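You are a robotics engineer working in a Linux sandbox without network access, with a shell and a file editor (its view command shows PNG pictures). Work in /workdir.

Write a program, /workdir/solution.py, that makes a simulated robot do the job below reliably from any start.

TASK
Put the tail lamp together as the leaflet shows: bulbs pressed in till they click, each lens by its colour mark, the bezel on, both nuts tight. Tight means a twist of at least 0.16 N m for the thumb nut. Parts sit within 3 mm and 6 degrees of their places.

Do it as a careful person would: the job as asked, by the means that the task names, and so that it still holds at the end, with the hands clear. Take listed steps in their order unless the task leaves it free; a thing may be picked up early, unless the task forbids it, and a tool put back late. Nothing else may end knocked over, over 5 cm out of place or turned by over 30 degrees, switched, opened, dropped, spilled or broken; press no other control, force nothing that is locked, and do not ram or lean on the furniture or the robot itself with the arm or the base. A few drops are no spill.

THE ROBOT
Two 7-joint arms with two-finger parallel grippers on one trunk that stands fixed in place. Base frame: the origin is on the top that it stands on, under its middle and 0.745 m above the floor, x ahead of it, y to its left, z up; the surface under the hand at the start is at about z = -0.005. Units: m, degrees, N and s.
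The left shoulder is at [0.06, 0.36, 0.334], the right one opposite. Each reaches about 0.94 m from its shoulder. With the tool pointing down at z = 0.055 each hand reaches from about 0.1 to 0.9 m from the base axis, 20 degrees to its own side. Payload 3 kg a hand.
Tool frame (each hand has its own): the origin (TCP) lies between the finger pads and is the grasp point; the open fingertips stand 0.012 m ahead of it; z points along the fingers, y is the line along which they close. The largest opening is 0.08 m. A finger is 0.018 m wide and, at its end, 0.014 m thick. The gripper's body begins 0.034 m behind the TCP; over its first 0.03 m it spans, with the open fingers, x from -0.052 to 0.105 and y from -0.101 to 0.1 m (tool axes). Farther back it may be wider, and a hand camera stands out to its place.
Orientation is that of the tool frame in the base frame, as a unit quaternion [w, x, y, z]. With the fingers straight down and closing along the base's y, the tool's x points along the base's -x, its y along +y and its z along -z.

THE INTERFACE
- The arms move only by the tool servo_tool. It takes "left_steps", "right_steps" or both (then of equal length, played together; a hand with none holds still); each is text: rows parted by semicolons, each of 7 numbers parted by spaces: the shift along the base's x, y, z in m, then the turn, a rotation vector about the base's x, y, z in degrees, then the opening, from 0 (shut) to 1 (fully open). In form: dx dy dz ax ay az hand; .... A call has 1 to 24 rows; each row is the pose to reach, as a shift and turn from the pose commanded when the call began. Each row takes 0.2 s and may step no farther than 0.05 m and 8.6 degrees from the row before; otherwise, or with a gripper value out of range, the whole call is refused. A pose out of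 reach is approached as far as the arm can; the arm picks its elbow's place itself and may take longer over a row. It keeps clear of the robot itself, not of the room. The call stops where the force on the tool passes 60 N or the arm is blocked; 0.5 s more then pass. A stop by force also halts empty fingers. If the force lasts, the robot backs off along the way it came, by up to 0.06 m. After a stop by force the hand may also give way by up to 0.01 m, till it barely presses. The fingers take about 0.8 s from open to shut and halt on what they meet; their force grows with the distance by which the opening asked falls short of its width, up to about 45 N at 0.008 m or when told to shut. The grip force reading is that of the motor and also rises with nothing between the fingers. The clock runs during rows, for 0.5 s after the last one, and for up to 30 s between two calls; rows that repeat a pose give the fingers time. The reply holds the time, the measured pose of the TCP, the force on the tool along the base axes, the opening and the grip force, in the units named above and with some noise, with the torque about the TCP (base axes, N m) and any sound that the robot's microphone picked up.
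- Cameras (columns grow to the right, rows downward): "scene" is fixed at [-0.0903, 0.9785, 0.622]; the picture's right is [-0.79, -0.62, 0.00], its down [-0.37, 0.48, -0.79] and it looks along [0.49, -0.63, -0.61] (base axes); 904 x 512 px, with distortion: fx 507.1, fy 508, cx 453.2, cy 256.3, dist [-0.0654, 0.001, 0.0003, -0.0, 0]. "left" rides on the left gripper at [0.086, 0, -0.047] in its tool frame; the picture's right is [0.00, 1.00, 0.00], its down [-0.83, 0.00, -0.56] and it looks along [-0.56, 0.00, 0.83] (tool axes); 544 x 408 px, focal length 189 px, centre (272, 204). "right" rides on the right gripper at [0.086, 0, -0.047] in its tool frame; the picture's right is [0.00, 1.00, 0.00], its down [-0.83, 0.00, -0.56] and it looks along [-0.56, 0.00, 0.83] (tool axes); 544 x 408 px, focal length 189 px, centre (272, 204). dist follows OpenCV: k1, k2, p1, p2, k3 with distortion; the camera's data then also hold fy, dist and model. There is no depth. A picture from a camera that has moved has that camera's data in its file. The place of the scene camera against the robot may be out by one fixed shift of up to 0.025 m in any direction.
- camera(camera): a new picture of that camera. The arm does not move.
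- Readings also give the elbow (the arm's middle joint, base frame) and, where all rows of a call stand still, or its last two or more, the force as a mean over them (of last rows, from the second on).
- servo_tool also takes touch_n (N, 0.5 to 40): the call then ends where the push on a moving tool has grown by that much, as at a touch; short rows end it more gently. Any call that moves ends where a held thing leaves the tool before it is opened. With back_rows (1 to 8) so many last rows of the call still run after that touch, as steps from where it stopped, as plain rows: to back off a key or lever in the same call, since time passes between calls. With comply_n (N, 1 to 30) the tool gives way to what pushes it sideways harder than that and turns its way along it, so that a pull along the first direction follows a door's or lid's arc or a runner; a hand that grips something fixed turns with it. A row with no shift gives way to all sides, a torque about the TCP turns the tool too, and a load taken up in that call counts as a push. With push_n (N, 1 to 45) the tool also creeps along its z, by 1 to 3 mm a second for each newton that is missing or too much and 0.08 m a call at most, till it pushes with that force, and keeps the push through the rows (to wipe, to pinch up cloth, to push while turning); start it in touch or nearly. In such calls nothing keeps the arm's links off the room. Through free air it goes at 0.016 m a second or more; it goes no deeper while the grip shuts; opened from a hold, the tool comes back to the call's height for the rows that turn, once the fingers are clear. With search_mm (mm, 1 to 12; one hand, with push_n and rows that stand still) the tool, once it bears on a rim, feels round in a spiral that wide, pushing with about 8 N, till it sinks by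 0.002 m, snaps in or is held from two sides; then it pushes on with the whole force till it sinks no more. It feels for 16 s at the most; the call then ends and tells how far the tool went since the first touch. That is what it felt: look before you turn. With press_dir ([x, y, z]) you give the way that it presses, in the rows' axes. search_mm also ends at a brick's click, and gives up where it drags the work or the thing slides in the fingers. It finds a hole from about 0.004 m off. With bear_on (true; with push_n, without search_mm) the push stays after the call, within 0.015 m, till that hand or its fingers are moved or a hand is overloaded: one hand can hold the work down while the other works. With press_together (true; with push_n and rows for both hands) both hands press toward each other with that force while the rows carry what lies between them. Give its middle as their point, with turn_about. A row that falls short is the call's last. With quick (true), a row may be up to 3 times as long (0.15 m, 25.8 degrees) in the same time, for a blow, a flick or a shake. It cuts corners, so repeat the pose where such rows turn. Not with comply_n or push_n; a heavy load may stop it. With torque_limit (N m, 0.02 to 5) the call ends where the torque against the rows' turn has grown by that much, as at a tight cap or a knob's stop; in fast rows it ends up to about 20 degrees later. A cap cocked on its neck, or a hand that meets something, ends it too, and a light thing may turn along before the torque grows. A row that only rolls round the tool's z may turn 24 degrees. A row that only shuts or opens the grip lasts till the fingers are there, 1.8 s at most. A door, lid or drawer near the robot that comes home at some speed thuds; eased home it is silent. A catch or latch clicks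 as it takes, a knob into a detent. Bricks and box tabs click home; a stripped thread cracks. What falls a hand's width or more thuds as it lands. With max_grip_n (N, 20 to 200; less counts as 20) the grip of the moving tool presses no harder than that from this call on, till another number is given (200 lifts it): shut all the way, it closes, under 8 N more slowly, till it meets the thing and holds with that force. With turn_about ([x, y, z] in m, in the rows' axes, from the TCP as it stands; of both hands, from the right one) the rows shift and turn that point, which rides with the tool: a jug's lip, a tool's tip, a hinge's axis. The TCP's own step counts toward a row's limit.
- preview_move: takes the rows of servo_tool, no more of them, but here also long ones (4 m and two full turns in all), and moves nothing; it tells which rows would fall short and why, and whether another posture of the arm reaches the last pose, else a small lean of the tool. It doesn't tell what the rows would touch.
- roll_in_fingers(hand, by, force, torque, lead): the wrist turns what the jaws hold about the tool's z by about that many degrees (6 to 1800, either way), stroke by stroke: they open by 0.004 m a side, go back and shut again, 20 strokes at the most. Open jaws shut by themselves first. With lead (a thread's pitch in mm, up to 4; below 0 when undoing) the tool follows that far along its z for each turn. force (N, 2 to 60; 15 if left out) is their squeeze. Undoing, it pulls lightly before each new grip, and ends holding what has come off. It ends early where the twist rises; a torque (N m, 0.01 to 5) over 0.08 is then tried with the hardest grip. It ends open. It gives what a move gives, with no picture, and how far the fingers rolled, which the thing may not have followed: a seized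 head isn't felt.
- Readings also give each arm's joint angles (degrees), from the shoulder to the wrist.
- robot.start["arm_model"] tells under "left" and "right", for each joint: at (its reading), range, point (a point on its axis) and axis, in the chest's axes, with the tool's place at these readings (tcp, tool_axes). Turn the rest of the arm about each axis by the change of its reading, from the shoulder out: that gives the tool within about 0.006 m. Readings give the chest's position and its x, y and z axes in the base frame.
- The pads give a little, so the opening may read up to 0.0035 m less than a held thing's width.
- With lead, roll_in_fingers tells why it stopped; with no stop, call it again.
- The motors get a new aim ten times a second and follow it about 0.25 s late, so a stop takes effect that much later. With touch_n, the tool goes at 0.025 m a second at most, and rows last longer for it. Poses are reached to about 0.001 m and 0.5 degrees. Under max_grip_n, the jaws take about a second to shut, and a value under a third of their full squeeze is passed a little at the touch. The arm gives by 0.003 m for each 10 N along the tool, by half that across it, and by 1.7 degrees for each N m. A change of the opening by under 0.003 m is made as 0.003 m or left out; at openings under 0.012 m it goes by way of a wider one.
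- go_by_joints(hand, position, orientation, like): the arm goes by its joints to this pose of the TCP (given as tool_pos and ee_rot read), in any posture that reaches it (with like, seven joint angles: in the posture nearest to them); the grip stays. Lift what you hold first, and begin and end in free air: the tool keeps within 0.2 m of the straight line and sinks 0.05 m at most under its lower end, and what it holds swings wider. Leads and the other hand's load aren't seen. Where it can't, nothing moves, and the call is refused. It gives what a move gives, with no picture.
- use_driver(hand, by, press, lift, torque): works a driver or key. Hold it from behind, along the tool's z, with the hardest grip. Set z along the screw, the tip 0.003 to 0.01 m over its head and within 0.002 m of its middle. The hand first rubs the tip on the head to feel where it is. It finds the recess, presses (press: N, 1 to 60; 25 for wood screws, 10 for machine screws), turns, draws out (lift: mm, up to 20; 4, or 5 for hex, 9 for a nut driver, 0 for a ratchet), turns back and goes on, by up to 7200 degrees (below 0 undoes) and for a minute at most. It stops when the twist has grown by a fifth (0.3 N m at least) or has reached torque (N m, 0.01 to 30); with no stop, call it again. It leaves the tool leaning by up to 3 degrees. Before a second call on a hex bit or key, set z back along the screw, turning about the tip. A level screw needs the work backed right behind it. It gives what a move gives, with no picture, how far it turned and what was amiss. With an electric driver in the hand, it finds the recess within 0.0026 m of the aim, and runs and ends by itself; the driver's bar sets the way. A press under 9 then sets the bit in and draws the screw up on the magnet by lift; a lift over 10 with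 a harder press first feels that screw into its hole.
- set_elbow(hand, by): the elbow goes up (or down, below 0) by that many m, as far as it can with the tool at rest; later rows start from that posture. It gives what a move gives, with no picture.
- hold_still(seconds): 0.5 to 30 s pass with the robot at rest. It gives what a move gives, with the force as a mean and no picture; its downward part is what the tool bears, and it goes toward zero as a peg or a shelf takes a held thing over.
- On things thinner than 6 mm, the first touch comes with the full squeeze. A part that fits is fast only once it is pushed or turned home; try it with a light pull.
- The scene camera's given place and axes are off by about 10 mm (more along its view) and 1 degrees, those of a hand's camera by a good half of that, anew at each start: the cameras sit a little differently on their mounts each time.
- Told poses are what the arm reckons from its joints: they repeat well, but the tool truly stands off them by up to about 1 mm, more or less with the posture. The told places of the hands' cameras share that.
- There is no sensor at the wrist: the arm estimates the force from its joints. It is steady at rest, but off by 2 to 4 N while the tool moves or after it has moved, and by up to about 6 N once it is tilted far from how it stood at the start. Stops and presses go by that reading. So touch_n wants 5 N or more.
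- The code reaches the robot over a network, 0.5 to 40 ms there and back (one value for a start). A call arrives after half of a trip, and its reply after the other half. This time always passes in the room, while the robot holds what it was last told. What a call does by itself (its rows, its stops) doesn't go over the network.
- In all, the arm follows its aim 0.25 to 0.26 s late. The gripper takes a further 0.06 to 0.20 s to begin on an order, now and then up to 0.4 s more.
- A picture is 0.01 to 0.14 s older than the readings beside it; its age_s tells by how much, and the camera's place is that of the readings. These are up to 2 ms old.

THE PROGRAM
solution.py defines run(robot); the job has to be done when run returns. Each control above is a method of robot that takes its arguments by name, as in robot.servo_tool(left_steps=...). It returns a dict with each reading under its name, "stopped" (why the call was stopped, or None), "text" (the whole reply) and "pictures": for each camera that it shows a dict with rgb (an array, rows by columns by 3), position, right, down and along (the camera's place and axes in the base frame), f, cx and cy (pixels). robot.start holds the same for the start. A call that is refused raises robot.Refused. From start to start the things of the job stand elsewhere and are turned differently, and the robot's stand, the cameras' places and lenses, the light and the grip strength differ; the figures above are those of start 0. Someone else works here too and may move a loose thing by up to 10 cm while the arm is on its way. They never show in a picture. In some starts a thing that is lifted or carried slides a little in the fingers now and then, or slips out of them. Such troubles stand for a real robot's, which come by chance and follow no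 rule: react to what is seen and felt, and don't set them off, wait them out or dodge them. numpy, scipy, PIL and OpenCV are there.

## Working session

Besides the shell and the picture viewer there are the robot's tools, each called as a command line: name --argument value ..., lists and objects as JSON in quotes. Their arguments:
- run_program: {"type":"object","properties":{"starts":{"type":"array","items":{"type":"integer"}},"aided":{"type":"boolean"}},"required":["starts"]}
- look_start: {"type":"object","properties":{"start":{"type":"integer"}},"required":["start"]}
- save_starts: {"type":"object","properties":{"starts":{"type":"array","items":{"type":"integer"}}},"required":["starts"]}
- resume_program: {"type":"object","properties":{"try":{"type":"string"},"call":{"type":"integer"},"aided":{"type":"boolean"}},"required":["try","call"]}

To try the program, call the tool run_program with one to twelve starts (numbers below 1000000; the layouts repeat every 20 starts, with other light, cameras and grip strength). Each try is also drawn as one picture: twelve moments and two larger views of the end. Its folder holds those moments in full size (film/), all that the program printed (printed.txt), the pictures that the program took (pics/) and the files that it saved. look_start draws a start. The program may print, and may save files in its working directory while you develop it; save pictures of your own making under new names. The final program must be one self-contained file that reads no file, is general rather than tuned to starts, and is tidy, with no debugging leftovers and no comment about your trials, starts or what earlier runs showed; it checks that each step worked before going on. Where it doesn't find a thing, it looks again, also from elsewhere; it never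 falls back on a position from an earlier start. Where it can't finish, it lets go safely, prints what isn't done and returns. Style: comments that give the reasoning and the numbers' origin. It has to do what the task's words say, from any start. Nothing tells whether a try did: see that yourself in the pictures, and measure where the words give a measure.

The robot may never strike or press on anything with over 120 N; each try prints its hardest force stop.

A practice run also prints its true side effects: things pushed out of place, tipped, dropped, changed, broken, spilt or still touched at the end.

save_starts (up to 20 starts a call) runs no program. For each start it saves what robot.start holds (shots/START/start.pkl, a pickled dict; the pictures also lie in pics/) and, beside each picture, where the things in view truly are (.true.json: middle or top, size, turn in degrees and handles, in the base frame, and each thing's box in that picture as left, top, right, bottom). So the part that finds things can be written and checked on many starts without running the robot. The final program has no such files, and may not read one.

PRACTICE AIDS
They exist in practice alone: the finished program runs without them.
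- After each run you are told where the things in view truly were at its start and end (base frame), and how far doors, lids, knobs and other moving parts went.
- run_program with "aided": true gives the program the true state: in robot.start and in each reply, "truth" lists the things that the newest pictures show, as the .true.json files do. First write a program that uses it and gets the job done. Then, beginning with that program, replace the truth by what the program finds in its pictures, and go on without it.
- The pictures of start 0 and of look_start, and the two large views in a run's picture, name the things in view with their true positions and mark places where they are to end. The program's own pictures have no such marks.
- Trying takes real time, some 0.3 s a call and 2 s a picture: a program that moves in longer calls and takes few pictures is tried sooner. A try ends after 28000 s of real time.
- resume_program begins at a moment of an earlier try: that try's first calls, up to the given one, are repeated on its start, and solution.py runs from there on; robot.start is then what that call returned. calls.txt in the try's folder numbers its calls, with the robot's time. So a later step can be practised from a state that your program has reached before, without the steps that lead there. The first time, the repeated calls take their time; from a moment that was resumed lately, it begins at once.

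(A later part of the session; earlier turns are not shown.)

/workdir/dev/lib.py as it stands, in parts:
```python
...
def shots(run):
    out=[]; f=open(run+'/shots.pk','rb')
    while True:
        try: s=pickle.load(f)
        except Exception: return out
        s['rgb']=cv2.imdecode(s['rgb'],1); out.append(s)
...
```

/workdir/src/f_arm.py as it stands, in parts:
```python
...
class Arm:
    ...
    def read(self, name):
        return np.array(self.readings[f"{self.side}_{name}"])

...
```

```bash
cd /workdir && cat src/f_arm.py src/g_bench.py; cat dev/hook.py; cat dev/lib.py; cat dev/lg.sh dev/mo.py
```

```text
# ---------------------------------------------------------------- the arms

FULL_GAP = 0.08
COLUMN = np.array([0.06, 0.36, 0])  # the foot of the left arm
# From the arm model: nearer to its column than this, an arm that points down runs out
# of elbow and has to fold its wrist over. That in turn limits how high it can hover.
FOLD_RADIUS = 0.32
HOVER_BY_RADIUS = [0.16, 0.19, 0.22, FOLD_RADIUS], [0.07, 0.09, 0.105, 0.115]


class Arm:
    """One arm with its gripper and camera. Both arms share the newest readings."""

    def __init__(self, robot, side, readings):
        self.robot, self.side, self.readings = robot, side, readings
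        self.sign = 1 if side == "left" else -1
        self.column = COLUMN * [1, self.sign, 1]
        # Rows count from the commanded pose, so that one is tracked beside the measured one.
        self.aim, self.opening, self.fold = self.pose, FULL_GAP, 0
        self.correction, self.cast = Pose(), 1
        self.sounds = ""

    def read(self, name):
        return np.array(self.readings[f"{self.side}_{name}"])

    @property
    def pose(self):
        return Pose(self.read("tool_pos"), Rotation.from_quat(np.roll(self.read("ee_rot"), -1)).as_matrix())

    @property
    def gap(self):
        return float(self.read("finger_gap"))

    def order(self, control, **arguments):
        try:
            reply = getattr(self.robot, control)(**arguments)
        except self.robot.Refused as refusal:
            raise Setback(f"{control} was refused: {refusal}") from None
        self.readings.update(reply)
        self.sounds += str(reply.get("heard") or "")
        return reply

    def look(self):
        self.order("hold_still", seconds=0.5)  # the arm settles, and the picture is older than the readings
        picture = self.robot.camera(camera=self.side)["pictures"][self.side]
        return View(picture, self.pose, self.gap, self.correction, self.cast)

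    def slide(self, goal, step=0.03, spin=8, rest=0, **options):
        """Go straight toward goal, by at most step and spin a row; tell whether nothing stopped it."""
        while True:
            twist = self.aim.twist_to(goal)
            count = np.ceil(max(1, np.linalg.norm(twist[:3]) / step, np.linalg.norm(twist[3:]) / spin))
            shares = np.minimum(np.arange(1, count + rest + 1) / count, 1)[:24]
            rows = [" ".join(f"{v:.5f}" for v in (*share * twist, self.opening / FULL_GAP)) for share in shares]
            reply = self.order("servo_tool", **{f"{self.side}_steps": ";".join(rows)}, **options)
            if reply["stopped"] or "out of reach" in reply["text"] or "push_n" in options:
                self.aim = self.pose
                return False
            self.aim = self.aim.moved(shares[-1] * twist)
            if shares[-1] == 1:
                return True

    def reach(self, goal, **options):
        if not self.slide(goal, **options):
            raise Setback(f"the {self.side} hand was held up on its way")

    def grip(self, opening, force=200):
        self.opening = min(opening, FULL_GAP)
        self.slide(self.aim, max_grip_n=force)

    def lower(self, z, force=6):
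        """Go straight down toward the height z; tell whether the hand or its load touched something."""
        goal = self.aim.at_height(z)
        touched = not self.slide(goal, step=0.003, touch_n=force)
        if touched:
            self.aim = goal.at_height(self.pose.p[2])
        return touched

    def bearings(self, pose):
        """Distance and heading of a pose from the column, and the tool's yaw against that heading."""
        azimuth = heading(pose.p - self.column)
        return flat_distance(pose.p, self.column), azimuth, wrap(heading(pose.R[:, 1]) - 90 - azimuth)

    def wrist_turn(self, pose, fold):
        """About how far the last joint is from the middle of its range (-45, give or take 164)."""
        return wrap(self.sign * self.bearings(pose)[2] - 160 * fold + 45)

    def fold_for(self, pose):
        """The way (-1, 0 or 1) to fold the wrist for a pose that points down; the present one if it will do."""
        radius = self.bearings(pose)[0]
        if radius > FOLD_RADIUS + (0.025 if self.fold else -0.008):
            return 0
        return min((1, -1), key=lambda fold: abs(self.wrist_turn(pose, fold)) * (fold != self.fold or
                                                                               abs(self.wrist_turn(pose, fold)) > 120))

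    def can_reach(self, pose, spare=0):
        """Whether a pose that points down is in reach, with so many degrees to spare for turning."""
        radius, _, yaw = self.bearings(pose)
        # Near the column the camera has to be on the far side.
        least_yaw = np.interp(radius, [0.14, 0.16, 0.19, 0.21, 0.215], [181, 160, 140, 100, 0])
        fold = self.fold_for(pose)
        return radius < 0.78 and abs(yaw) >= least_yaw and abs(self.wrist_turn(pose, fold)) + spare < 156 - 15 * abs(fold)

    def swing(self, goal, fold=0, posture=None):
        """Go by the joints. The posture only has to be rough: it picks among those that reach the goal."""
        azimuth = self.bearings(goal)[1]
        posture = posture or [-self.sign * azimuth - 30 * fold, 10, 35 * fold, 148, 160 * fold, -25 if fold else 35,
                              self.wrist_turn(goal, fold) - 45]
        orientation = np.roll(Rotation.from_matrix(goal.R).as_quat(), 1)
        reply = self.order("go_by_joints", hand=self.side, position=goal.p.tolist(),
                           orientation=orientation.tolist(), like=[float(angle) for angle in posture])
        self.aim, self.fold = self.pose if reply["stopped"] else goal, fold
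        if reply["stopped"]:
            raise Setback(f"the {self.side} arm was held up on its way")

    def hover(self, pose):
        """The pose, raised if need be so that the hand and its load clear all parts."""
        return pose.at_height(max(pose.p[2], np.interp(self.bearings(pose)[0], *HOVER_BY_RADIUS)))

    def gate(self, azimuth, yaw, fold):
        """A pose on a ring round the column, where the hand is free to turn any way."""
        place = [0.265, 0, 0.12] if fold else [0.335, 0, 0.125]
        return pointing_down(self.column + turn(UP, azimuth) @ place, azimuth + yaw)

    def rise(self):
        if self.hover(self.aim).p[2] > self.aim.p[2] + 0.002:
            self.slide(self.hover(self.aim), step=0.02)

    def withdraw(self):
        self.rise()
        if self.aim.p[2] < 0.15:
            self.slide(self.gate(*self.bearings(self.aim)[1:], self.fold))

    def go_round(self, azimuth, yaw, fold):
        """Go to a gate. Folding the wrist swings the hand out, so that is done at the side, away from the leaflet."""
        self.withdraw()
        _, first_azimuth, first_yaw = self.bearings(self.aim)
        side = max(first_azimuth, azimuth, key=abs)
        route = [(first_azimuth, first_yaw, self.fold)]
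        if fold != self.fold:
            route += [(side, first_yaw, self.fold)] + [(side, -45, 0)] * abs(fold * self.fold) + [(side, yaw, fold)]
        for stop in list(dict.fromkeys(route + [(azimuth, yaw, fold)]))[1:]:
            self.swing(self.gate(*stop), stop[2])

    def travel(self, goal):
        """Hover over a pose that points down. Long ways go by the joints, since long rows let the elbow wander."""
        twist, fold = self.aim.twist_to(goal), self.fold_for(goal)
        wrist_turns = self.wrist_turn(self.aim, fold) - self.wrist_turn(goal, fold)
        if np.linalg.norm(twist[:2]) > 0.12 or fold != self.fold or abs(wrist_turns) > 60:
            self.go_round(*self.bearings(goal)[1:], fold)
        self.rise()
        self.reach(self.hover(goal))

    def unfold(self):
        """Get ready for a long way by the joints to a pose high over the table."""
        if self.fold:
            self.go_round(45, -45, 0)
        self.withdraw()

    def park(self):
        goal = pointing_down(self.column + turn(UP, 40 * self.sign) @ [0.4, 0, 0.32], 40 * self.sign)
        if np.linalg.norm(goal.p - self.aim.p) > 0.01:
            self.unfold()
            self.swing(goal)


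# ---------------------------------------------------------------- what is known of the table

# How many there are of each part; the large come first, so that no detail of theirs is taken for a small one.
PARTS = {**dict.fromkeys(LENSES, 1), BEZEL: 1, NUT: 2, BULB: 3}
CREDIBLE = 0.42  # the least share of a shape that pictures have to bear out


@dataclass(eq=False)
class Thing:
    kind: Kind
    pose: Pose

    def carried_by(self, frame):
        return Thing(self.kind, frame * self.pose)

    @property
    def points(self):
        return self.pose(np.vstack(self.kind.solids))

    @property
    def tilt(self):
        return angle_between(self.pose.axis, UP)


class Bench:
    """The table's height and the things on it, as last seen."""

    def __init__(self, table, views):
        self.table = table
        self.loose, self.mounted = [], []  # the mounted parts' poses count from the body
        self.leaflet = self.best_match(LEAFLET, views)
        views = self.unmasked(views)
        self.find_body(views)
        self.trays = [self.best_match(kind, views) for kind in TRAYS]
        self.take_stock(views)

    def unmasked(self, views):
        """The leaflet shows pictures of all the parts, which must not be taken for them."""
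        return [view.without([self.leaflet]) for view in views]

    def best_match(self, kind, views):
        for place, yaw, _ in likely_places(kind, views, self.table, 1):
            return Thing(kind, pose_at(kind, place, yaw, views, self.table)[0])
        raise Setback(f"the {kind.name} is not to be seen")

    def ground(self, place):
        on_tray = any((abs(tray.pose.local([*place[:2], 0])) < tray.kind.inside.max(0))[:2].all() for tray in self.trays)
        return self.table + TRAY_FLOOR * on_tray

    def lamp(self, pose=None):
        """The body and the parts on it."""
        return [thing.carried_by(pose or self.body) for thing in (Thing(BODY, Pose()), *self.mounted)]

    def obstacles(self, but=None):
        things = [self.leaflet, *self.trays, *self.rings, *self.loose, *([] if but and but.kind is BODY else self.lamp())]
        return np.vstack([thing.points for thing in things if thing is not but])

    def fit_body(self, pose, views):
        for slack in (1, 0.3):
            bare = [view.without(self.lamp(pose)[1:]) for view in best_views(views, pose.p) or views]
            pose, support = fit(BODY, pose, bare, play(0.003, 0.001, 0.2, 1.5) * slack)
        return pose, support

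    def mark_colours(self, pose, views):
        """For each colour mark, how much it is like each lens."""
        marks = []
        for mark in pose(MARKS):
            colours = [sample(view.rgb, view.project(mark + circle(0.002, 0))).mean(0)
                       for view in best_views(views, mark, 6) if pose.local(view.camera.p)[1] < 0.5 * view.camera.p[2]]
            marks.append(np.median(colours, 0) if colours else np.zeros(3))
        return np.transpose([kind.likeness(np.array(marks)) for kind in LENSES])

    def find_body(self, views):
        """Its shape is the same from both ends; the colour marks, along one side, tell which is which."""
        fits = [self.fit_body(Pose([*place, self.table], turn(UP, yaw)), views)
                for place, yaw, _ in likely_places(BODY, views, self.table, 4)]
        pose, support = max(fits, key=lambda found: found[1], default=(None, 0))
        if support < CREDIBLE:
            raise Setback("the lamp body is not to be seen")
        readings = [(np.trace(colours[:, order]), way, [LENSES[i] for i in order])
                    for way in (pose, pose * Pose(R=turn(UP, 180))) for colours in [self.mark_colours(way, views)]
                    for order in itertools.permutations(range(3))]
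        print('marks', np.round([r[0] for r in readings], 2), 'support', round(support, 2))  # dbg
        _, self.body, self.lens_order = max(readings, key=lambda reading: reading[0])

    def follow_body(self, views):
        pose, support = self.fit_body(self.body, views)
        print('  body', round(support, 2), (self.body.twist_to(pose) * [1e3, 1e3, 1e3, 1, 1, 1]).round(1))  # dbg
        if support < CREDIBLE:
            raise Setback("the lamp body is not where it was")
        self.body = pose

    def sightings(self, kind, views):
        """Things of this kind in the views, the surest first, apart from where something else is known to be."""
        taken = np.vstack([self.body(np.outer(SOCKETS + STUDS, X))] + [
            thing.pose(thing.kind.inside) for thing in self.loose + self.lamp()[1:]])
        found = [pose_at(kind, place, yaw, views, self.ground(place))
                 for place, yaw, _ in likely_places(kind, views, self.table, 16 if kind.width < 0.03 else 4)
                 if flat_distance(taken, place).min() > 0.01 and flat_distance(COLUMN, place) > 0.14]
        found.sort(key=lambda sighting: -sighting[1])
        print('  sight', kind.name, [(round(float(s), 2), p.p.round(4).tolist(), round(angle_between(p.axis, UP))) for p, s in found if s > 0.3])  # dbg
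        return [Thing(kind, pose) for pose, score in found if score > CREDIBLE]

    def take_stock(self, views, held=None):
        self.loose = []
        for kind, count in PARTS.items():
            missing = count - sum(thing.kind is kind for thing in (*self.mounted, held) if thing)
            self.loose += self.sightings(kind, views)[:missing] if missing else []
        self.rings = self.sightings(RING, views)

    def follow(self, thing, view):
        """Place a loose thing anew. One view does not tell its height, so that is kept."""
        pose, support = fit(thing.kind.outline, thing.pose, [view], play(0.004, 0.0002, 0.2, 2))
        print('  follow', round(support, 2), (thing.pose.twist_to(pose)[:3] * 1e3).round(1))  # dbg
        if support < CREDIBLE:
            raise Setback(f"the {thing.kind.name} is not where it was")
        thing.pose = with_base_found(pose, [view], 12) if thing.kind is BULB and thing.tilt > 45 else pose

    def open_spot(self):
        """The place on a tray that is farthest from its rim and from all things."""
        shares = np.mgrid[-0.8:0.9:0.1, -0.8:0.9:0.1, 0:1].reshape(3, -1).T
        spots = np.vstack([tray.pose(shares * tray.kind.inside.max(0)) for tray in self.trays])
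        room = cKDTree(self.obstacles()[:, :2]).query(spots[:, :2])[0]
        return spots[np.argmax(room - 0.05 * abs(flat_distance(spots, COLUMN) - 0.37))]

    def roomy_place(self):
        """The nearest pose of the body at which the hand, 0.115 in radius, clears column and leaflet at all seats."""
        others = np.vstack([thing.points for thing in (self.leaflet, *self.trays, *self.loose)])
        twists = np.mgrid[-12:13, -12:13, 0:1, 0:1, 0:1, -15:16].reshape(6, -1).T * [0.01, 0.01, 0, 0, 0, 5]
        for twist in twists[np.argsort(np.linalg.norm(twists * [1, 1, 0, 0, 0, 0.0016], axis=1))]:
            seats = self.body.moved(twist)(np.outer(SOCKETS + STUDS, X))
            # At the palm's height the leaflet has leant back by 0.04.
            if flat_distance(seats, COLUMN).min() < 0.225 or self.leaflet.pose.local(seats)[:, 0].max() > -0.085:
                continue
            way = [self.body.moved(share * twist) for share in (0.3, 0.6, 1) if twist.any()]
            if not any((abs(pose.local(others)) < [0.133, 0.053, 0.05]).all(1).any() for pose in way):
                return self.body.moved(twist)
        raise Setback("there is no room to work on the lamp body")


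# ---- dev hooks
import sys,pickle,time
np.set_printoptions(suppress=True,precision=4,linewidth=200)
SHOTS=[]; TRUTH={}
class Spy:
    def __init__(s,robot): s._r=robot; s.start=robot.start; s.Refused=robot.Refused; s.n=0; s.last=robot.start; s.log=open('log.txt','w',buffering=1); s.f=open('shots.pk','wb'); s.k=0
    def __getattr__(s,name):
        def call(**kw):
            h=kw.get('hand') or ('right' if 'right_steps' in kw else 'left'); s.n+=1
            short={k:(v if not k.endswith('steps') else '%dx[%s]'%(v.count(';')+1,' '.join('%g'%round(float(a),4 if i<3 else 2) for i,a in enumerate(v.split(';')[-1].split())))) for k,v in kw.items() if k not in('orientation','hand')}
            short=' '.join(f"{k[:6]}={np.round(v,3).tolist() if isinstance(v,list) else v}" for k,v in short.items())
            try: r=getattr(s._r,name)(**kw)
            except s.Refused as e: print(f'#{s.n} REFUSED',name,short,e,file=s.log); raise
            if name=='camera':
                c=kw['camera']; pic=dict(r['pictures'][c]); q=s.last[c+'_ee_rot']
                pic.update(pose=(np.array(s.last[c+'_tool_pos']),Rotation.from_quat([*q[1:],q[0]]).as_matrix()),gap=s.last[c+'_finger_gap'],truth=r.get('truth'),h=c,tag=f'#{s.n}')
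                pic['rgb']=cv2.imencode('.png',pic['rgb'],[16,1])[1]; pickle.dump(pic,s.f); s.f.flush(); TRUTH['now']=r.get('truth')
                print(f'#{s.n} shot {s.k}',file=s.log); s.k+=1
            else:
                s.last=r
                if name!='hold_still' or r.get('heard'):
                    extra=[l for l in r['text'].split('\n') if not l.startswith(('left_','right_','chest','time_s','truth','stopped','left joints allow','right joints allow'))]
                    print(f"#{s.n} t{r['time_s']} {name[:5]} {h[0]} {short} -> {r[h+'_tool_pos']} F{r[h+'_wrist_force']} Tz{r[h+'_torque'][2]} g{r[h+'_finger_gap']}/{r[h+'_finger_force']} q{np.round(r[h+'_joint angles']).astype(int).tolist()}".replace(', ',' '),(r['stopped'] or '')[:60],' '.join(extra)[:260],file=s.log)
            return r
        return call
_run=run
def run(robot):
    spy=Spy(robot); out=sys.stdout; sys.stdout=spy.log; t=time.process_time()
    try: _run(spy)
    finally: sys.stdout=out; print('calls',spy.n,'shots',spy.k,'cpu',round(time.process_time()-t))
def truth(thing):
    T=[t for t in TRUTH.get('now') or [] if thing.kind.name in t['name']]
    if T:
        c=thing.pose({BULB:[0,0,-.008],BODY:[0,0,.019]}.get(thing.kind,[0,0,0])); t=min(T,key=lambda t:np.linalg.norm(t['centre']-c))
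        print('    truth',t['name'],t['centre'],'err',((c-t['centre'])*1e3).round(1),'tilt',t['tilt'],round(thing.tilt,1),'yaw',t['yaw'],round(heading(thing.pose.R[:,0]),1))
import glob,pickle,sys,time,json
for _f in sorted(glob.glob('/workdir/src/[a-z]_*.py')): exec(compile(open(_f).read(),_f,'exec'))
np.set_printoptions(suppress=True,precision=3,linewidth=200)
def shots(run):
    out=[]; f=open(run+'/shots.pk','rb')
    while True:
        try: s=pickle.load(f)
        except Exception: return out
        s['rgb']=cv2.imdecode(s['rgb'],1); out.append(s)
def view(s,corr=Pose(),cast=1): return View(s,Pose(*s['pose']),s['gap'],corr,cast)
def montage(ims,nc,name='dev/m.png'):
    ims=[np.uint8(np.clip(i,0,255)) for i in ims]
    while len(ims)%nc: ims.append(ims[0]*0)
    cv2.imwrite(name,np.vstack([np.hstack(ims[r:r+nc]) for r in range(0,len(ims),nc)])[...,::-1])
def load(run):
    S=shots(run); cast=colour_cast([view(s) for s in S[:6]])
    try: p,R,z=pickle.load(open(run+'/cal.pk','rb'))
    except OSError: c,z=calibrate([view(s,cast=cast) for s in S[:6]]); p,R=c.p,c.R; pickle.dump((p,R,z),open(run+'/cal.pk','wb'))
    V=[view(s,Pose(p,R),cast) for s in S]
    for s,v in zip(S,V): v.truth=s['truth'] or []; v.tag=s['tag']
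    return V,z
def true(v,name): return [t for t in v.truth if name in t['name']]
def crop(v,p,half,size=300,marks=(),gamma=.8):
    c=v.project(np.array(p)); sc=size/(2*half*v.focal/v.camera.local(p)[2]); M=np.array([[sc,0,size/2-sc*c[0]],[0,sc,size/2-sc*c[1]]])
    im=np.uint8(255*(np.clip(cv2.warpAffine(v.rgb,M,(size,size),flags=cv2.INTER_CUBIC),0,255)/255)**gamma)
    for uv,col in marks:
        for u in uv: cv2.circle(im,np.int32(np.round((u-c)*sc+size/2)),1,col,-1)
    return im
#!/bin/bash
# lg.sh RUN from to : compact log
awk -v a=$2 -v b=$3 '/^#/{n=substr($1,2)+0} n>=a&&n<=b' /workdir/runs/$1/log.txt | sed -e 's/ like=\[[^]]*\]//' -e 's/ positi=\[[^]]*\]//' -e 's/left_s=\|right_=//' -e 's/ t[0-9.]* / /' -e 's/stopped in row/STOP/' -e 's/ (left hand): the force on the tool//' -e 's/servo //' | cut -c1-${4:-200}
exec(open('dev/lib.py').read())
S=shots(glob.glob('runs/'+sys.argv[1])[0]); sc=float(sys.argv[2]); ims=[]
for i in [int(a) for a in sys.argv[4:]] or range(len(S)):
    im=cv2.resize(S[i]['rgb'],None,fx=sc,fy=sc,interpolation=cv2.INTER_CUBIC if sc>1 else cv2.INTER_AREA).copy(); cv2.putText(im,f"{i} {S[i]['tag']}",(5,20),0,.6,(255,255,0),2); ims.append(im)
montage(ims,int(sys.argv[3]))
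```

```bash
cd /workdir && grep -n "SETBACK\|^==" runs/017_start5/log.txt | tail -12; grep -n "shot" runs/017_start5/log.txt | tail -22 | head -8; tail -n 75 runs/017_start5/log.txt | head -24 | cut -c1-230
```

```text
408:== red lens
468:== white lens
509:== bezel
551:== thumb nut
692:== thumb nut
708:SETBACK the fingers met something beside the thumb nut
709:== thumb nut
724:SETBACK the lamp body is not to be seen
725:== thumb nut
738:SETBACK the lamp body is not to be seen
739:== thumb nut
752:SETBACK the lamp body is not to be seen
578:#453 shot 88
688:#558 shot 89
696:#563 shot 90
703:#569 shot 91
713:#576 shot 92
715:#579 shot 93
717:#582 shot 94
719:#585 shot 95
#548 t810.1 servo l left_s=5x[0 0 0 0 -0 96 0.38] -> [0.4044 0.2363 0.0378] F[1.1 0.6 1.8] Tz-0.21 g0.0304/0.1 q[40 16 -13 159 31 7 -90]  
#549 t811.2 servo l left_s=1x[0 0 0 0 0 0 0] max_gr=200 -> [0.4035 0.2372 0.0378] F[-0.3 1.8 2.4] Tz-0.16 g0.0227/32.0 q[40 16 -13 159 31 7 -90]  
#550 t812.5 servo l left_s=8x[0 0 -0.0001 -0 0 -96 0] torque=0.25 -> [0.4036 0.2371 0.0377] F[0.9 -0.8 3.1] Tz-0.11 g0.0224/32.5 q[34 15 -9 159 23 6 -114] stopped in row 4 (left hand): the torque grew by the amount  
#551 t814.0 servo l left_s=1x[0 0 0 0 0 0 0.38] max_gr=200 -> [0.4036 0.2371 0.0376] F[0.9 0.7 1.9] Tz-0.2 g0.0304/0.0 q[34 15 -9 159 23 6 -114]  
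#552 t815.0 servo l left_s=2x[0 -0.0001 0.0004 0.11 -0.1 29.36 0.38] -> [0.4041 0.2371 0.0379] F[1.7 0.4 2.7] Tz-0.19 g0.0304/0.0 q[41 16 -14 159 30 7 -89]  
#553 t816.1 servo l left_s=1x[0 0 0 0 0 0 0] max_gr=200 -> [0.4036 0.2369 0.0378] F[0.6 0.5 2.6] Tz-0.05 g0.0224/32.4 q[41 16 -14 159 30 7 -89]  
#554 t817.0 servo l left_s=9x[0 0 0 -0 0 -96 0] torque=0.25 -> [0.4035 0.2364 0.0379] F[2.7 -0.1 2.8] Tz-0.05 g0.0227/31.9 q[40 16 -13 159 29 7 -90] stopped in row 2 (left hand): the torque grew by the amount  
#555 t817.9 servo l left_s=1x[0 0 0 0 0 0 0.41] max_gr=200 -> [0.4036 0.2364 0.0379] F[1.8 0.5 2.9] Tz-0.1 g0.0326/0.1 q[40 16 -13 159 29 7 -90]  
#556 t819.2 servo l left_s=4x[0 0 0.0771 0 0 0 0.41] -> [0.4034 0.2366 0.1143] F[1.2 0.9 1.6] Tz-0.21 g0.0326/0.1 q[51 -3 -32 163 -5 20 -65]  
#558 shot 89
  body 0.74 [ 0.6  1.1  0.  -0.   0.1  0.3]
  mounted 0.73 [0.1 0.3 0. ]
    truth thumb nut [0.403, 0.237, 0.031] err [ 1.2 -0.8 -0.5] tilt 0 0.1 yaw -129.0 -134.2
== thumb nut
#559 t821.3 servo l left_s=2x[-0.0283 0.0102 0.01 -0 -0 0 0.41] -> [0.3755 0.2472 0.1243] F[2.6 0.4 2.3] Tz-0.23 g0.0326/0.0 q[47 -10 -31 168 -15 22 -59]  
#560 t824.3 go_by l positi=[0.379 0.461 0.125] like=[-17.569 10.0 0.0 148.0 0.0 35.0 -47.569] -> [0.3799 0.4612 0.1247] F[1.9 1.0 2.4] Tz-0.23 g0.0326/0.0 q[-31 -10 15 168 7 21 -52]  
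#561 t825.1 servo l left_s=1x[-0.0145 -0.0046 -0.01 0 0 -0 0.41] -> [0.3647 0.4559 0.1147] F[2.8 0.8 1.7] Tz-0.23 g0.0326/0.0 q[-30 -10 15 171 8 19 -52]  
#563 shot 90
  follow 0.8 [-0.1  1.  -0. ]
  grasp 6.6 0.0 False [  0.32   17.751 -47.751]
#564 t826.9 servo l left_s=1x[-0.0001 0.001 0 0 -0 0 0.41] -> [0.365 0.4576 0.1149] F[2.4 0.1 1.7] Tz-0.13 g0.0326/0.0 q[-30 -10 15 170 7 19 -52]  
#565 t827.8 servo l left_s=1x[0 0 0 0 0 0 0.48] max_gr=200 -> [0.365 0.4575 0.1148] F[2.6 0.3 1.6] Tz-0.14 g0.0385/0.1 q[-30 -9 15 170 7 19 -52]  
#566 t833.2 servo l left_s=24x[0 0 -0.0713 0 0 0 0.48] touch_=6 -> [0.3648 0.4568 0.0439] F[1.3 -0.1 3.4] Tz-0.13 g0.0385/0.0 q[-26 10 4 168 -16 2 -36]  
#567 t834.1 servo l left_s=2x[0 0 -0.006 0 0 0 0.48] touch_=6 -> [0.3648 0.4567 0.0376] F[0.5 1.5 2.9] Tz-0.18 g0.0385/0.1 q[-24 12 1 167 -18 1 -35]  
```

```bash
cd /workdir && ls runs/017_start5 runs/017_start5/film; ls start0/pics
```

```text
runs/017_start5:
calls.txt
film
film.png
log.txt
pics
printed.txt
shots.pk
solution.py

runs/017_start5/film:
00_0s.png
01_52s.png
02_75s.png
03_122s.png
04_156s.png
05_228s.png
06_284s.png
07_402s.png
08_496s.png
09_689s.png
10_805s.png
11_904s.png
000_left.json
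000_left.png
000_right.json
000_right.png
000_scene.json
000_scene.png
```

```bash
cd /workdir && sed -n 703,712p runs/017_start5/log.txt | cut -c1-260; python3 dev/mo.py 017_start5 0.9 3 91 92 93 94 95 97
```

```text
#569 shot 91
  follow 0.79 [-1.1  0.4 -0.1]
    truth thumb nut [0.364, 0.457, 0.008] err [-0.4  0.9  0.6] tilt 0 0.0 yaw -96.0 -1.9
#570 t835.9 servo l left_s=1x[-0.0011 0.0004 0 0 -0 0 0.48] -> [0.364 0.4577 0.0377] F[0.9 1.0 2.4] Tz-0.2 g0.0385/0.0 q[-24 12 1 167 -18 1 -35]  
#571 t838.0 servo l left_s=8x[0 0 -0.0216 0 0 0 0.48] touch_=6 -> [0.3644 0.4581 0.0213] F[3.1 0.1 4.8] Tz-0.12 g0.0385/0.1 q[-20 16 -2 166 -18 -2 -34] stopped in row 8 (left hand): the force on the tool changed  
SETBACK the fingers met something beside the thumb nut
== thumb nut
#572 t839.6 servo l left_s=5x[0 0 0.0936 0 0 0 0.48] -> [0.3632 0.4576 0.1153] F[1.5 0.6 2.5] Tz-0.11 g0.0385/0.0 q[-33 -10 18 171 10 19 -54]  
#573 t840.3 servo l left_s=1x[0.0152 0.0049 0.0101 0 -0 -0 0.48] -> [0.3796 0.463 0.1259] F[0.8 0.8 2.6] Tz-0.19 g0.0385/0.1 q[-34 -10 18 168 8 22 -53]  
#574 t842.5 go_by l positi=[0.25 0.689 0.24] like=[-60.0 10.0 0.0 148.0 0.0 35.0 0.0] -> [0.2493 0.6895 0.24] F[0.9 0.5 1.7] Tz-0.12 g0.0385/0.1 q[-59 -7 -1 138 0 74 0]  
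```

View /workdir/dev/m.png

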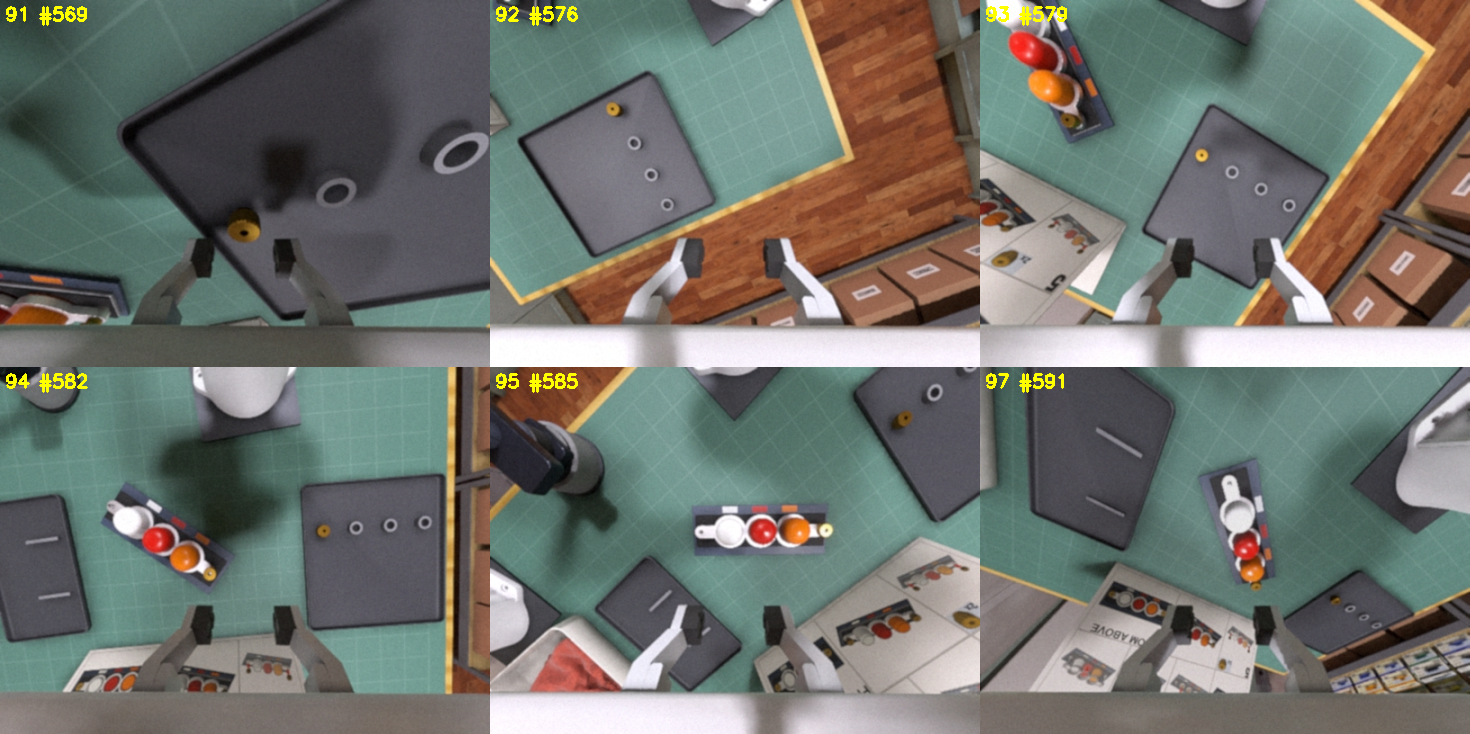

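```bash
cd /workdir && grep -n "heard\|SETBACK\|^==\|grasp\|held \|short\|truth bulb" runs/017_start5/log.txt | head -80 | sed -e 's/-> .*heard/heard/' | cut -c1-130; cat > dev/t.py <<'E'
exec(open('dev/lib.py').read())
S=shots('runs/017_start5'); last=None
for i,s in enumerate(S):
    for t in s['truth'] or []:
        if 'tray' in t['name'] and t['centre'][1]>0.3 and (t['centre'],t['yaw'])!=last: last=(t['centre'],t['yaw']); print(i,s['tag'],last)
E
python3 dev/t.py
```

```text
24:== bulb
29:  grasp 6.5 0.0 False [  0.348  26.17  -56.17 ]
44:  held 0.76 [0.2 0.2 4.7] [ 0.1 -0.5]
50:  held 0.86 [0.2 0.3 4.6] [-1.5 -0.1]
56:  short 2.3 off [ 0.  -0.4]
57:  short 2.3 off [ 0.  -0.4]
58:#45 t66.5 servo l left_s=8x[0 0 0 0 0 0 0] push_n=20 heard: snap
65:== bulb
71:  grasp 2.1 3.8 False [  0.354  33.57  -26.79 ]
80:SETBACK the fingers met something beside the bulb
81:== bulb
108:  grasp 0.9 5.0 True [   0.362   32.194 -132.402]
124:SETBACK the bulb had to be moved into the open
125:== bulb
151:  grasp 6.2 0.0 False [ 0.37  41.985  2.157]
177:  held 0.57 [-1.1  1.2  3.6] [ 1.3 -1.5]
182:  held 0.81 [-1.1  0.7  4.1] [  0.3 -11.8]
188:  held 0.81 [-1.1  0.2  4.7] [ -0.7 -13. ]
194:  short 1.6 off [-0.4  0. ]
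195:  short 1.6 off [-0.4  0. ]
197:#159 t244.8 servo l left_s=8x[0 0 0 0 0 0 0] push_n=30 heard: snap
204:== bulb
210:  grasp -3.9 6.1 True [   0.455   40.453 -121.776]
226:SETBACK the bulb had to be moved into the open
227:== bulb
253:  grasp 1.6 5.0 True [  0.381  42.685 -48.994]
273:SETBACK the bulb had to be moved into the open
274:== bulb
300:  grasp 3.0 0.0 False [ 0.483 15.902 89.919]
326:  held 0.52 [-1.   0.8  4. ] [ 1.  -1.7]
331:  held 0.76 [-0.9  0.3  4.6] [ -0.8 -10.1]
337:  held 0.82 [-0.6  0.4  4.4] [ -0.6 -10.7]
343:  short 2.0 off [-0.1  0.2]
344:  short 2.0 off [-0.1  0.2]
354:== orange lens
360:  grasp 6.6 0.0 False [  0.414  14.193 -44.193]
375:  held 0.72 [0.9 0.4 4.6] [0.  0.1]
381:  held 0.73 [0.7 0.3 4.6] [0.1 0.2]
387:  short 0.8 off [-0.1  0. ]
388:  short 0.8 off [-0.1  0. ]
395:== red lens
401:  grasp 6.6 0.0 False [  0.497  32.938 -52.938]
407:SETBACK the red lens is not where it was
408:== red lens
433:  grasp 6.6 0.0 False [  0.558  29.797 -49.797]
448:  held 0.71 [1.2 0.2 5.2] [ 0.2 -0. ]
454:  held 0.81 [1.2 0.7 4.7] [ 0.2 -0. ]
460:  short 0.8 off [ 0.1 -0.5]
461:  short 0.8 off [ 0.1 -0.5]
468:== white lens
474:  grasp 6.6 0.0 False [  0.458  23.805 -43.805]
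489:  held 0.65 [1.5 0.5 5.4] [0.  0.1]
495:  held 0.65 [2.  0.6 4.7] [0.1 0.1]
501:  short 1.6 off [0.5 0.1]
502:  short 1.6 off [0.5 0.1]
509:== bezel
515:  grasp 5.3 0.0 False [   0.529  -57.511 -124.304]
531:  held 0.82 [-0.2  0.3  6.2] [ 0.  -0.3]
537:  held 0.87 [-0.4  0.4  6.2] [-0.  -0.4]
543:  short 0.9 off [ 0.2 -0.6]
544:  short 0.9 off [ 0.2 -0.6]
551:== thumb nut
557:  grasp 6.6 0.0 False [  0.582 -63.246 -46.754]
573:  held 0.74 [ 0.4 -0.2  7.8] [-0.1  0.2]
579:  held 0.77 [ 0.7 -0.1  7.5] [-0.1  0.2]
585:  short 11.7 off [0.3 0.2]
587:  short 11.7 off [0.5 0.1]
692:== thumb nut
698:  grasp 6.6 0.0 False [  0.32   17.751 -47.751]
708:SETBACK the fingers met something beside the thumb nut
709:== thumb nut
724:SETBACK the lamp body is not to be seen
725:== thumb nut
738:SETBACK the lamp body is not to be seen
739:== thumb nut
752:SETBACK the lamp body is not to be seen
0 #6 ([0.429, 0.543, 0.002], -96.0)
21 #103 ([0.43, 0.543, 0.002], -96.0)
36 #186 ([0.426, 0.551, 0.002], -96.0)
44 #227 ([0.427, 0.551, 0.002], -95.0)
```

```bash
cd /workdir && sed -n '192,198p;341,353p' runs/017_start5/log.txt | cut -c1-260; echo; sed -n '210,226p' runs/017_start5/log.txt | cut -c1-200; python3 dev/mo.py 017_start5 0.9 3 11 12 34 35 42 43
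```

```text
#156 t238.3 servo l left_s=1x[0.0002 -0.0004 0.0002 0.12 1.54 0 0] -> [0.3302 0.1584 0.0631] F[0.1 -0.7 1.7] Tz-0.09 g0.0249/32.0 q[46 8 -8 158 0 27 -98]  
#157 t240.6 servo l left_s=9x[0 0 -0.024 0 0 0 0] touch_=6 -> [0.3298 0.1586 0.0451] F[0.1 0.1 1.9] Tz-0.16 g0.0246/31.8 q[45 11 -7 158 2 24 -98] stopped in row 9 (left hand): the force on the tool changed  
  short 1.6 off [-0.4  0. ]
  short 1.6 off [-0.4  0. ]
#158 t242.7 servo l left_s=8x[0 0 0 0 0 0 0] push_n=20 -> [0.3304 0.1577 0.043] F[-0.4 -1.8 20.5] Tz-0.12 g0.0242/32.3 q[45 12 -7 158 2 23 -99]  
#159 t244.8 servo l left_s=8x[0 0 0 0 0 0 0] push_n=30 -> [0.329 0.1582 0.0418] F[-5.6 -1.7 30.7] Tz-0.05 g0.0244/32.8 q[45 12 -7 158 2 22 -98]  heard: snap
#160 t246.2 servo l left_s=1x[0 0 0 0 0 0 0.43] max_gr=200 -> [0.3287 0.1583 0.0417] F[0.7 -0.5 0.8] Tz-0.15 g0.0345/0.1 q[45 12 -7 158 1 22 -98]  
#280 t435.0 servo l left_s=1x[-0.0004 -0.0003 -0.0001 0.51 0.31 -0.04 0] -> [0.291 0.1191 0.0637] F[1.1 0.0 2.0] Tz-0.03 g0.0246/32.5 q[52 7 -5 160 4 24 -92]  
#281 t437.2 servo l left_s=9x[0 0 -0.024 0 0 0 0] touch_=6 -> [0.2901 0.1189 0.0455] F[0.4 -0.1 5.2] Tz-0.07 g0.0246/32.0 q[51 11 -4 160 5 20 -93] stopped in row 9 (left hand): the force on the tool changed  
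  short 2.0 off [-0.1  0.2]
  short 2.0 off [-0.1  0.2]
#282 t439.3 servo l left_s=8x[0 0 0 0 0 0 0] push_n=20 -> [0.2912 0.1167 0.0436] F[-1.4 -2.9 20.2] Tz-0.01 g0.0238/32.0 q[51 11 -4 160 6 19 -93]  
#283 t441.5 servo l left_s=8x[0 0 0 0 0 0 0] push_n=30 -> [0.291 0.1168 0.0427] F[0.0 1.1 30.1] Tz-0.06 g0.0235/31.4 q[51 11 -3 160 6 19 -93]  
#284 t443.6 servo l left_s=8x[0 0 0 0 0 0 0] push_n=42 -> [0.2908 0.117 0.0422] F[-1.4 2.2 45.6] Tz-0.04 g0.0238/32.3 q[51 11 -3 160 6 19 -93]  
#285 t446.1 servo l left_s=1x[0 0 0 0 0 0 0.42] max_gr=200 -> [0.291 0.117 0.0437] F[0.7 0.4 1.7] Tz-0.07 g0.0337/0.1 q[50 11 -3 160 5 19 -93]  
#286 t447.4 servo l left_s=4x[0 0 0.0728 0 0 0 0.42] -> [0.2874 0.1215 0.1005] F[0.9 0.3 1.2] Tz-0.22 g0.0337/0.0 q[50 -2 -4 162 2 31 -90]  
#288 shot 56
  body 0.81 [ 0.  -0.3 -0.3 -0.1 -0.   0. ]
  mounted 0.76 [ 2.6 -0.5  0.2]
    truth pearl bulb [0.289, 0.119, 0.033] err [ 0.5 -0.7 -2.2] tilt 0 0.2 yaw -146.0 -134.6

  grasp -3.9 6.1 True [   0.455   40.453 -121.776]
#169 t255.8 servo l left_s=1x[-0.0003 -0.0006 0 0 0 -3.83 0.43] -> [0.4057 0.655 0.1149] F[0.3 -0.4 1.8] Tz-0.1 g0.0345/0.0 q[-20 9 -19 146 7 26 -126]  
#170 t256.7 servo l left_s=1x[0 0 0 0 0 0 0.51] max_gr=200 -> [0.4057 0.6549 0.1148] F[0.3 -0.3 1.7] Tz-0.13 g0.0405/0.0 q[-20 9 -19 146 7 26 -126]  
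#171 t262.0 servo l left_s=24x[0 0 -0.0698 0 0 0 0.51] touch_=6 -> [0.4064 0.6547 0.045] F[1.1 0.8 1.1] Tz-0.12 g0.0405/0.1 q[-25 21 -12 144 16 16 -133]  
#173 shot 35
  follow 0.66 [-0.2 -0.1  0. ]
    truth pearl bulb [0.399, 0.661, 0.01] err [ 1.1 -0.8  0.6] tilt 78 78.0 yaw 159.0 -41.9
#174 t263.9 servo l left_s=1x[-0.0002 -0.0001 0 0 0 0 0.51] -> [0.4064 0.6547 0.0451] F[1.1 0.9 1.1] Tz-0.13 g0.0405/0.1 q[-25 21 -12 144 16 16 -133]  
#175 t266.0 servo l left_s=8x[0 0 -0.0224 0 0 0 0.51] touch_=6 -> [0.4058 0.6549 0.0222] F[1.2 1.1 1.9] Tz-0.14 g0.0405/0.1 q[-27 25 -10 143 18 13 -135]  
#176 t266.9 servo l left_s=1x[0 0 0 0 0 0 0] max_gr=30 -> [0.4058 0.6549 0.0221] F[1.3 1.1 2.0] Tz-0.02 g0.0253/31.9 q[-27 25 -10 143 18 13 -135]  
#177 t268.4 servo l left_s=5x[0 0 0.0922 0 0 0 0] -> [0.4061 0.6543 0.1152] F[0.5 -0.5 0.2] Tz-0.16 g0.0253/32.2 q[-21 9 -18 146 6 26 -126]  
#178 t270.1 servo l left_s=5x[-0.0654 -0.0419 0 0 -0 33.39 0] -> [0.3404 0.6129 0.1147] F[1.8 0.6 1.3] Tz-0.07 g0.0253/31.8 q[-20 -1 -23 160 -2 21 -89]  
#179 t275.4 servo l left_s=24x[0 0 -0.0716 0 0 0 0] touch_=6 -> [0.3405 0.6131 0.0435] F[1.5 1.0 0.8] Tz-0.02 g0.0253/31.8 q[-26 15 -12 158 19 9 -104]  
#180 t277.8 servo l left_s=16x[0 0 -0.0477 0 0 0 0] touch_=6 -> [0.341 0.6125 0.022] F[1.0 0.3 1.4] Tz-0.17 g0.0253/32.1 q[-30 19 -6 156 22 5 -106] stopped in row 9 (left hand): the force on the tool 
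#181 t279.2 servo l left_s=1x[0 0 0 0 0 0 0.44] max_gr=200 -> [0.341 0.6125 0.0218] F[1.1 0.0 1.2] Tz-0.12 g0.0354/0.0 q[-30 19 -6 156 22 5 -106]  
#182 t280.7 servo l left_s=5x[0 0 0.093 0 0 0 0.44] -> [0.3402 0.6129 0.1146] F[0.1 0.5 0.7] Tz-0.19 g0.0354/0.0 q[-19 -1 -23 160 -2 21 -89]  
SETBACK the bulb had to be moved into the open
```

View /workdir/dev/m.png

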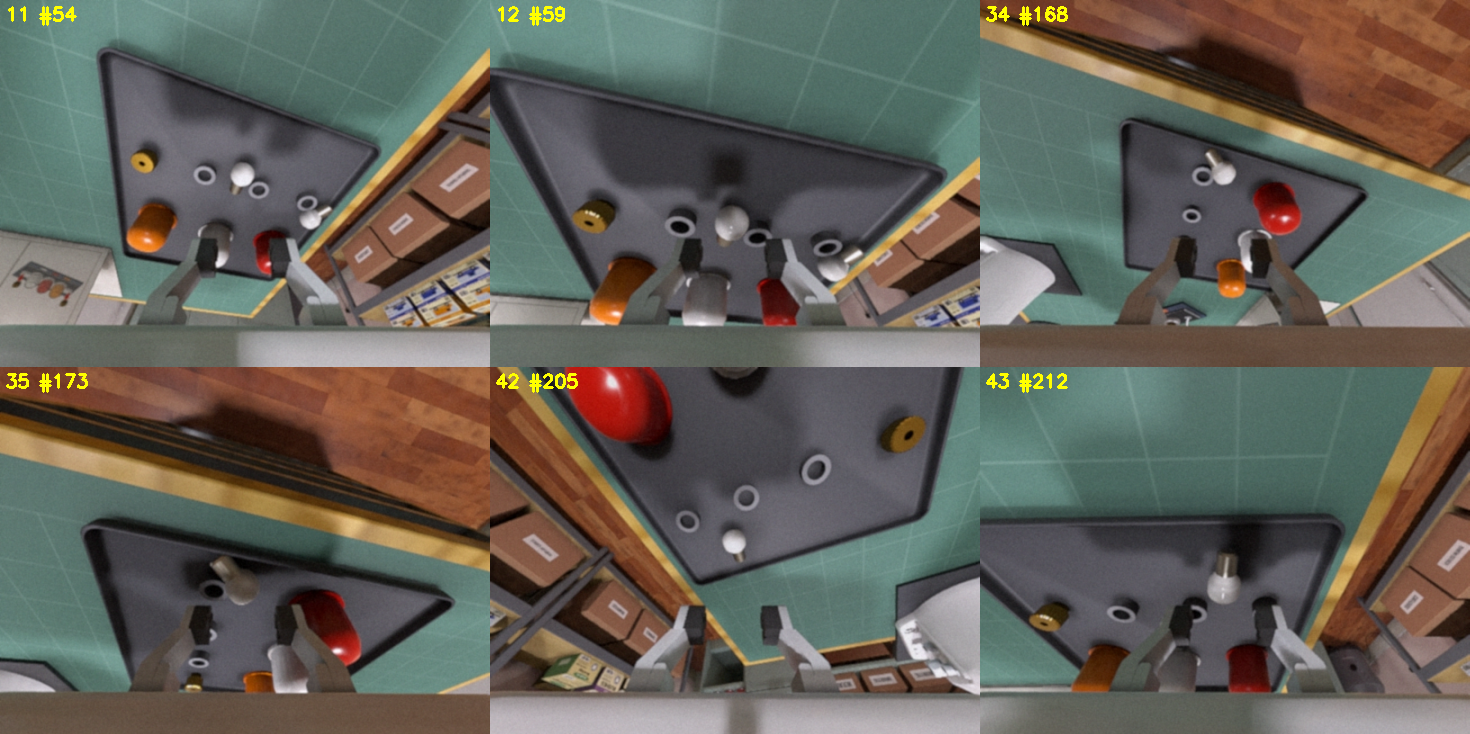

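```bash
cd /workdir && sed -n '157,183p' runs/017_start5/log.txt | sed -e 's/ like=\[[^]]*\]//' -e 's/ positi=\[[^]]*\]//' -e 's/left_s=\|right_=//' -e 's/ t[0-9.]* / /' -e 's/ q\[.*\]//' | cut -c1-170; python3 dev/mo.py 017_start5 0.9 3 29 30 31 52 53 54
```

```text
    truth pearl bulb [0.34, 0.613, 0.01] err [ 1.4 -1.   0.5] tilt 78 78.0 yaw 0.0 -147.8
#128 servo l 1x[-0.0003 0.0003 0 0 -0 0 0.51] -> [0.3351 0.6071 0.0453] F[0.2 0.2 1.9] Tz-0.05 g0.0403/0.1  
#129 servo l 10x[0 0 -0.029 0 0 0 0.51] touch_=6 -> [0.335 0.6077 0.0158] F[0.7 -0.1 1.6] Tz-0.13 g0.0403/0.0  
#130 servo l 1x[0 0 0 0 0 0 0] max_gr=30 -> [0.335 0.6077 0.0159] F[0.5 -0.1 1.5] Tz-0.13 g0.0233/32.0  
#131 servo l 5x[0 0 0.0988 0 0 0 0] -> [0.335 0.6066 0.1152] F[-0.3 0.1 0.3] Tz-0.03 g0.0233/31.6  
#132 servo l 2x[-0.026 -0.0234 0.01 0 0 0 0] -> [0.309 0.5847 0.1247] F[1.1 -0.1 0.4] Tz-0.08 g0.0233/32.1  
#133 go_by l -> [0.3597 0.0494 0.2438] F[0.5 0.7 1.0] Tz-0.08 g0.0233/31.5  
#134 servo r 1x[0 0 0 0 0 0 0.4] max_gr=200 -> [0.3661 -0.6171 0.32] F[0.6 -1.2 0.6] Tz0.2 g0.0323/0.0  
#135 go_by r -> [0.3553 -0.0352 0.2217] F[1.8 3.2 1.3] Tz0.51 g0.0323/0.1  
#136 servo r 12x[0 0.0587 0.0125 0 0 0 0.4] touch_=8 -> [0.3559 0.0236 0.2344] F[0.4 4.5 2.1] Tz0.42 g0.0323/0.0  
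#137 servo r 1x[0 0 0 0 0 0 0] max_gr=25 -> [0.3559 0.0236 0.2343] F[0.3 4.6 1.9] Tz0.4 g0.0143/24.7  
#139 shot 29
#140 servo l 1x[0 0 0 0 0 0 0.45] max_gr=200 -> [0.3599 0.0497 0.2436] F[0.6 0.7 0.9] Tz-0.13 g0.0363/0.1  
#141 servo l 10x[0 0.004 -0.0029 -78 -0 0 0.45] -> [0.3608 0.0533 0.2409] F[-0.6 1.5 2.4] Tz0.02 g0.0363/0.1  
#142 servo l 2x[0 0 0 -0 2.45 -11.52 0.45] -> [0.3604 0.054 0.241] F[-1.1 2.5 2.5] Tz0.15 g0.0363/0.1  
#143 servo l 1x[0 0 0 0 0 0 0] max_gr=30 -> [0.3601 0.0535 0.2409] F[-0.3 1.2 3.3] Tz0.08 g0.0249/31.7  
#144 servo r 1x[0 0 0 0 0 0 0.4] max_gr=200 -> [0.3559 0.0238 0.2342] F[1.1 4.6 1.4] Tz0.39 g0.0321/0.0  
#145 servo r 6x[0 -0.0587 -0.0125 0 0 0 0.4] -> [0.3546 -0.0352 0.2222] F[1.8 4.2 4.3] Tz0.38 g0.0321/0.1  
#146 go_by r -> [0.3663 -0.6169 0.3204] F[0.3 -0.2 0.3] Tz0.03 g0.0321/0.1  
#148 shot 30
  held 0.57 [-1.1  1.2  3.6] [ 1.3 -1.5]
    truth pearl bulb [0.36, 0.042, 0.238] err [-1.   0.1  1.6] tilt 78 79.2 yaw -133.0 -111.9
#149 go_by l -> [0.2964 0.1227 0.1798] F[-0.3 -0.1 0.1] Tz-0.04 g0.0249/32.7  
#150 servo l 6x[0.0315 0.0367 -0.065 1.77 0.93 -44.57 0] -> [0.3286 0.1603 0.1145] F[0.3 1.1 1.7] Tz-0.11 g0.0249/32.9  
#152 shot 31
  held 0.81 [-1.1  0.7  4.1] [  0.3 -11.8]
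    truth pearl bulb [0.33, 0.159, 0.103] err [-0.6 -0.8 -0.2] tilt 11 10.5 yaw -145.0 -138.6
```

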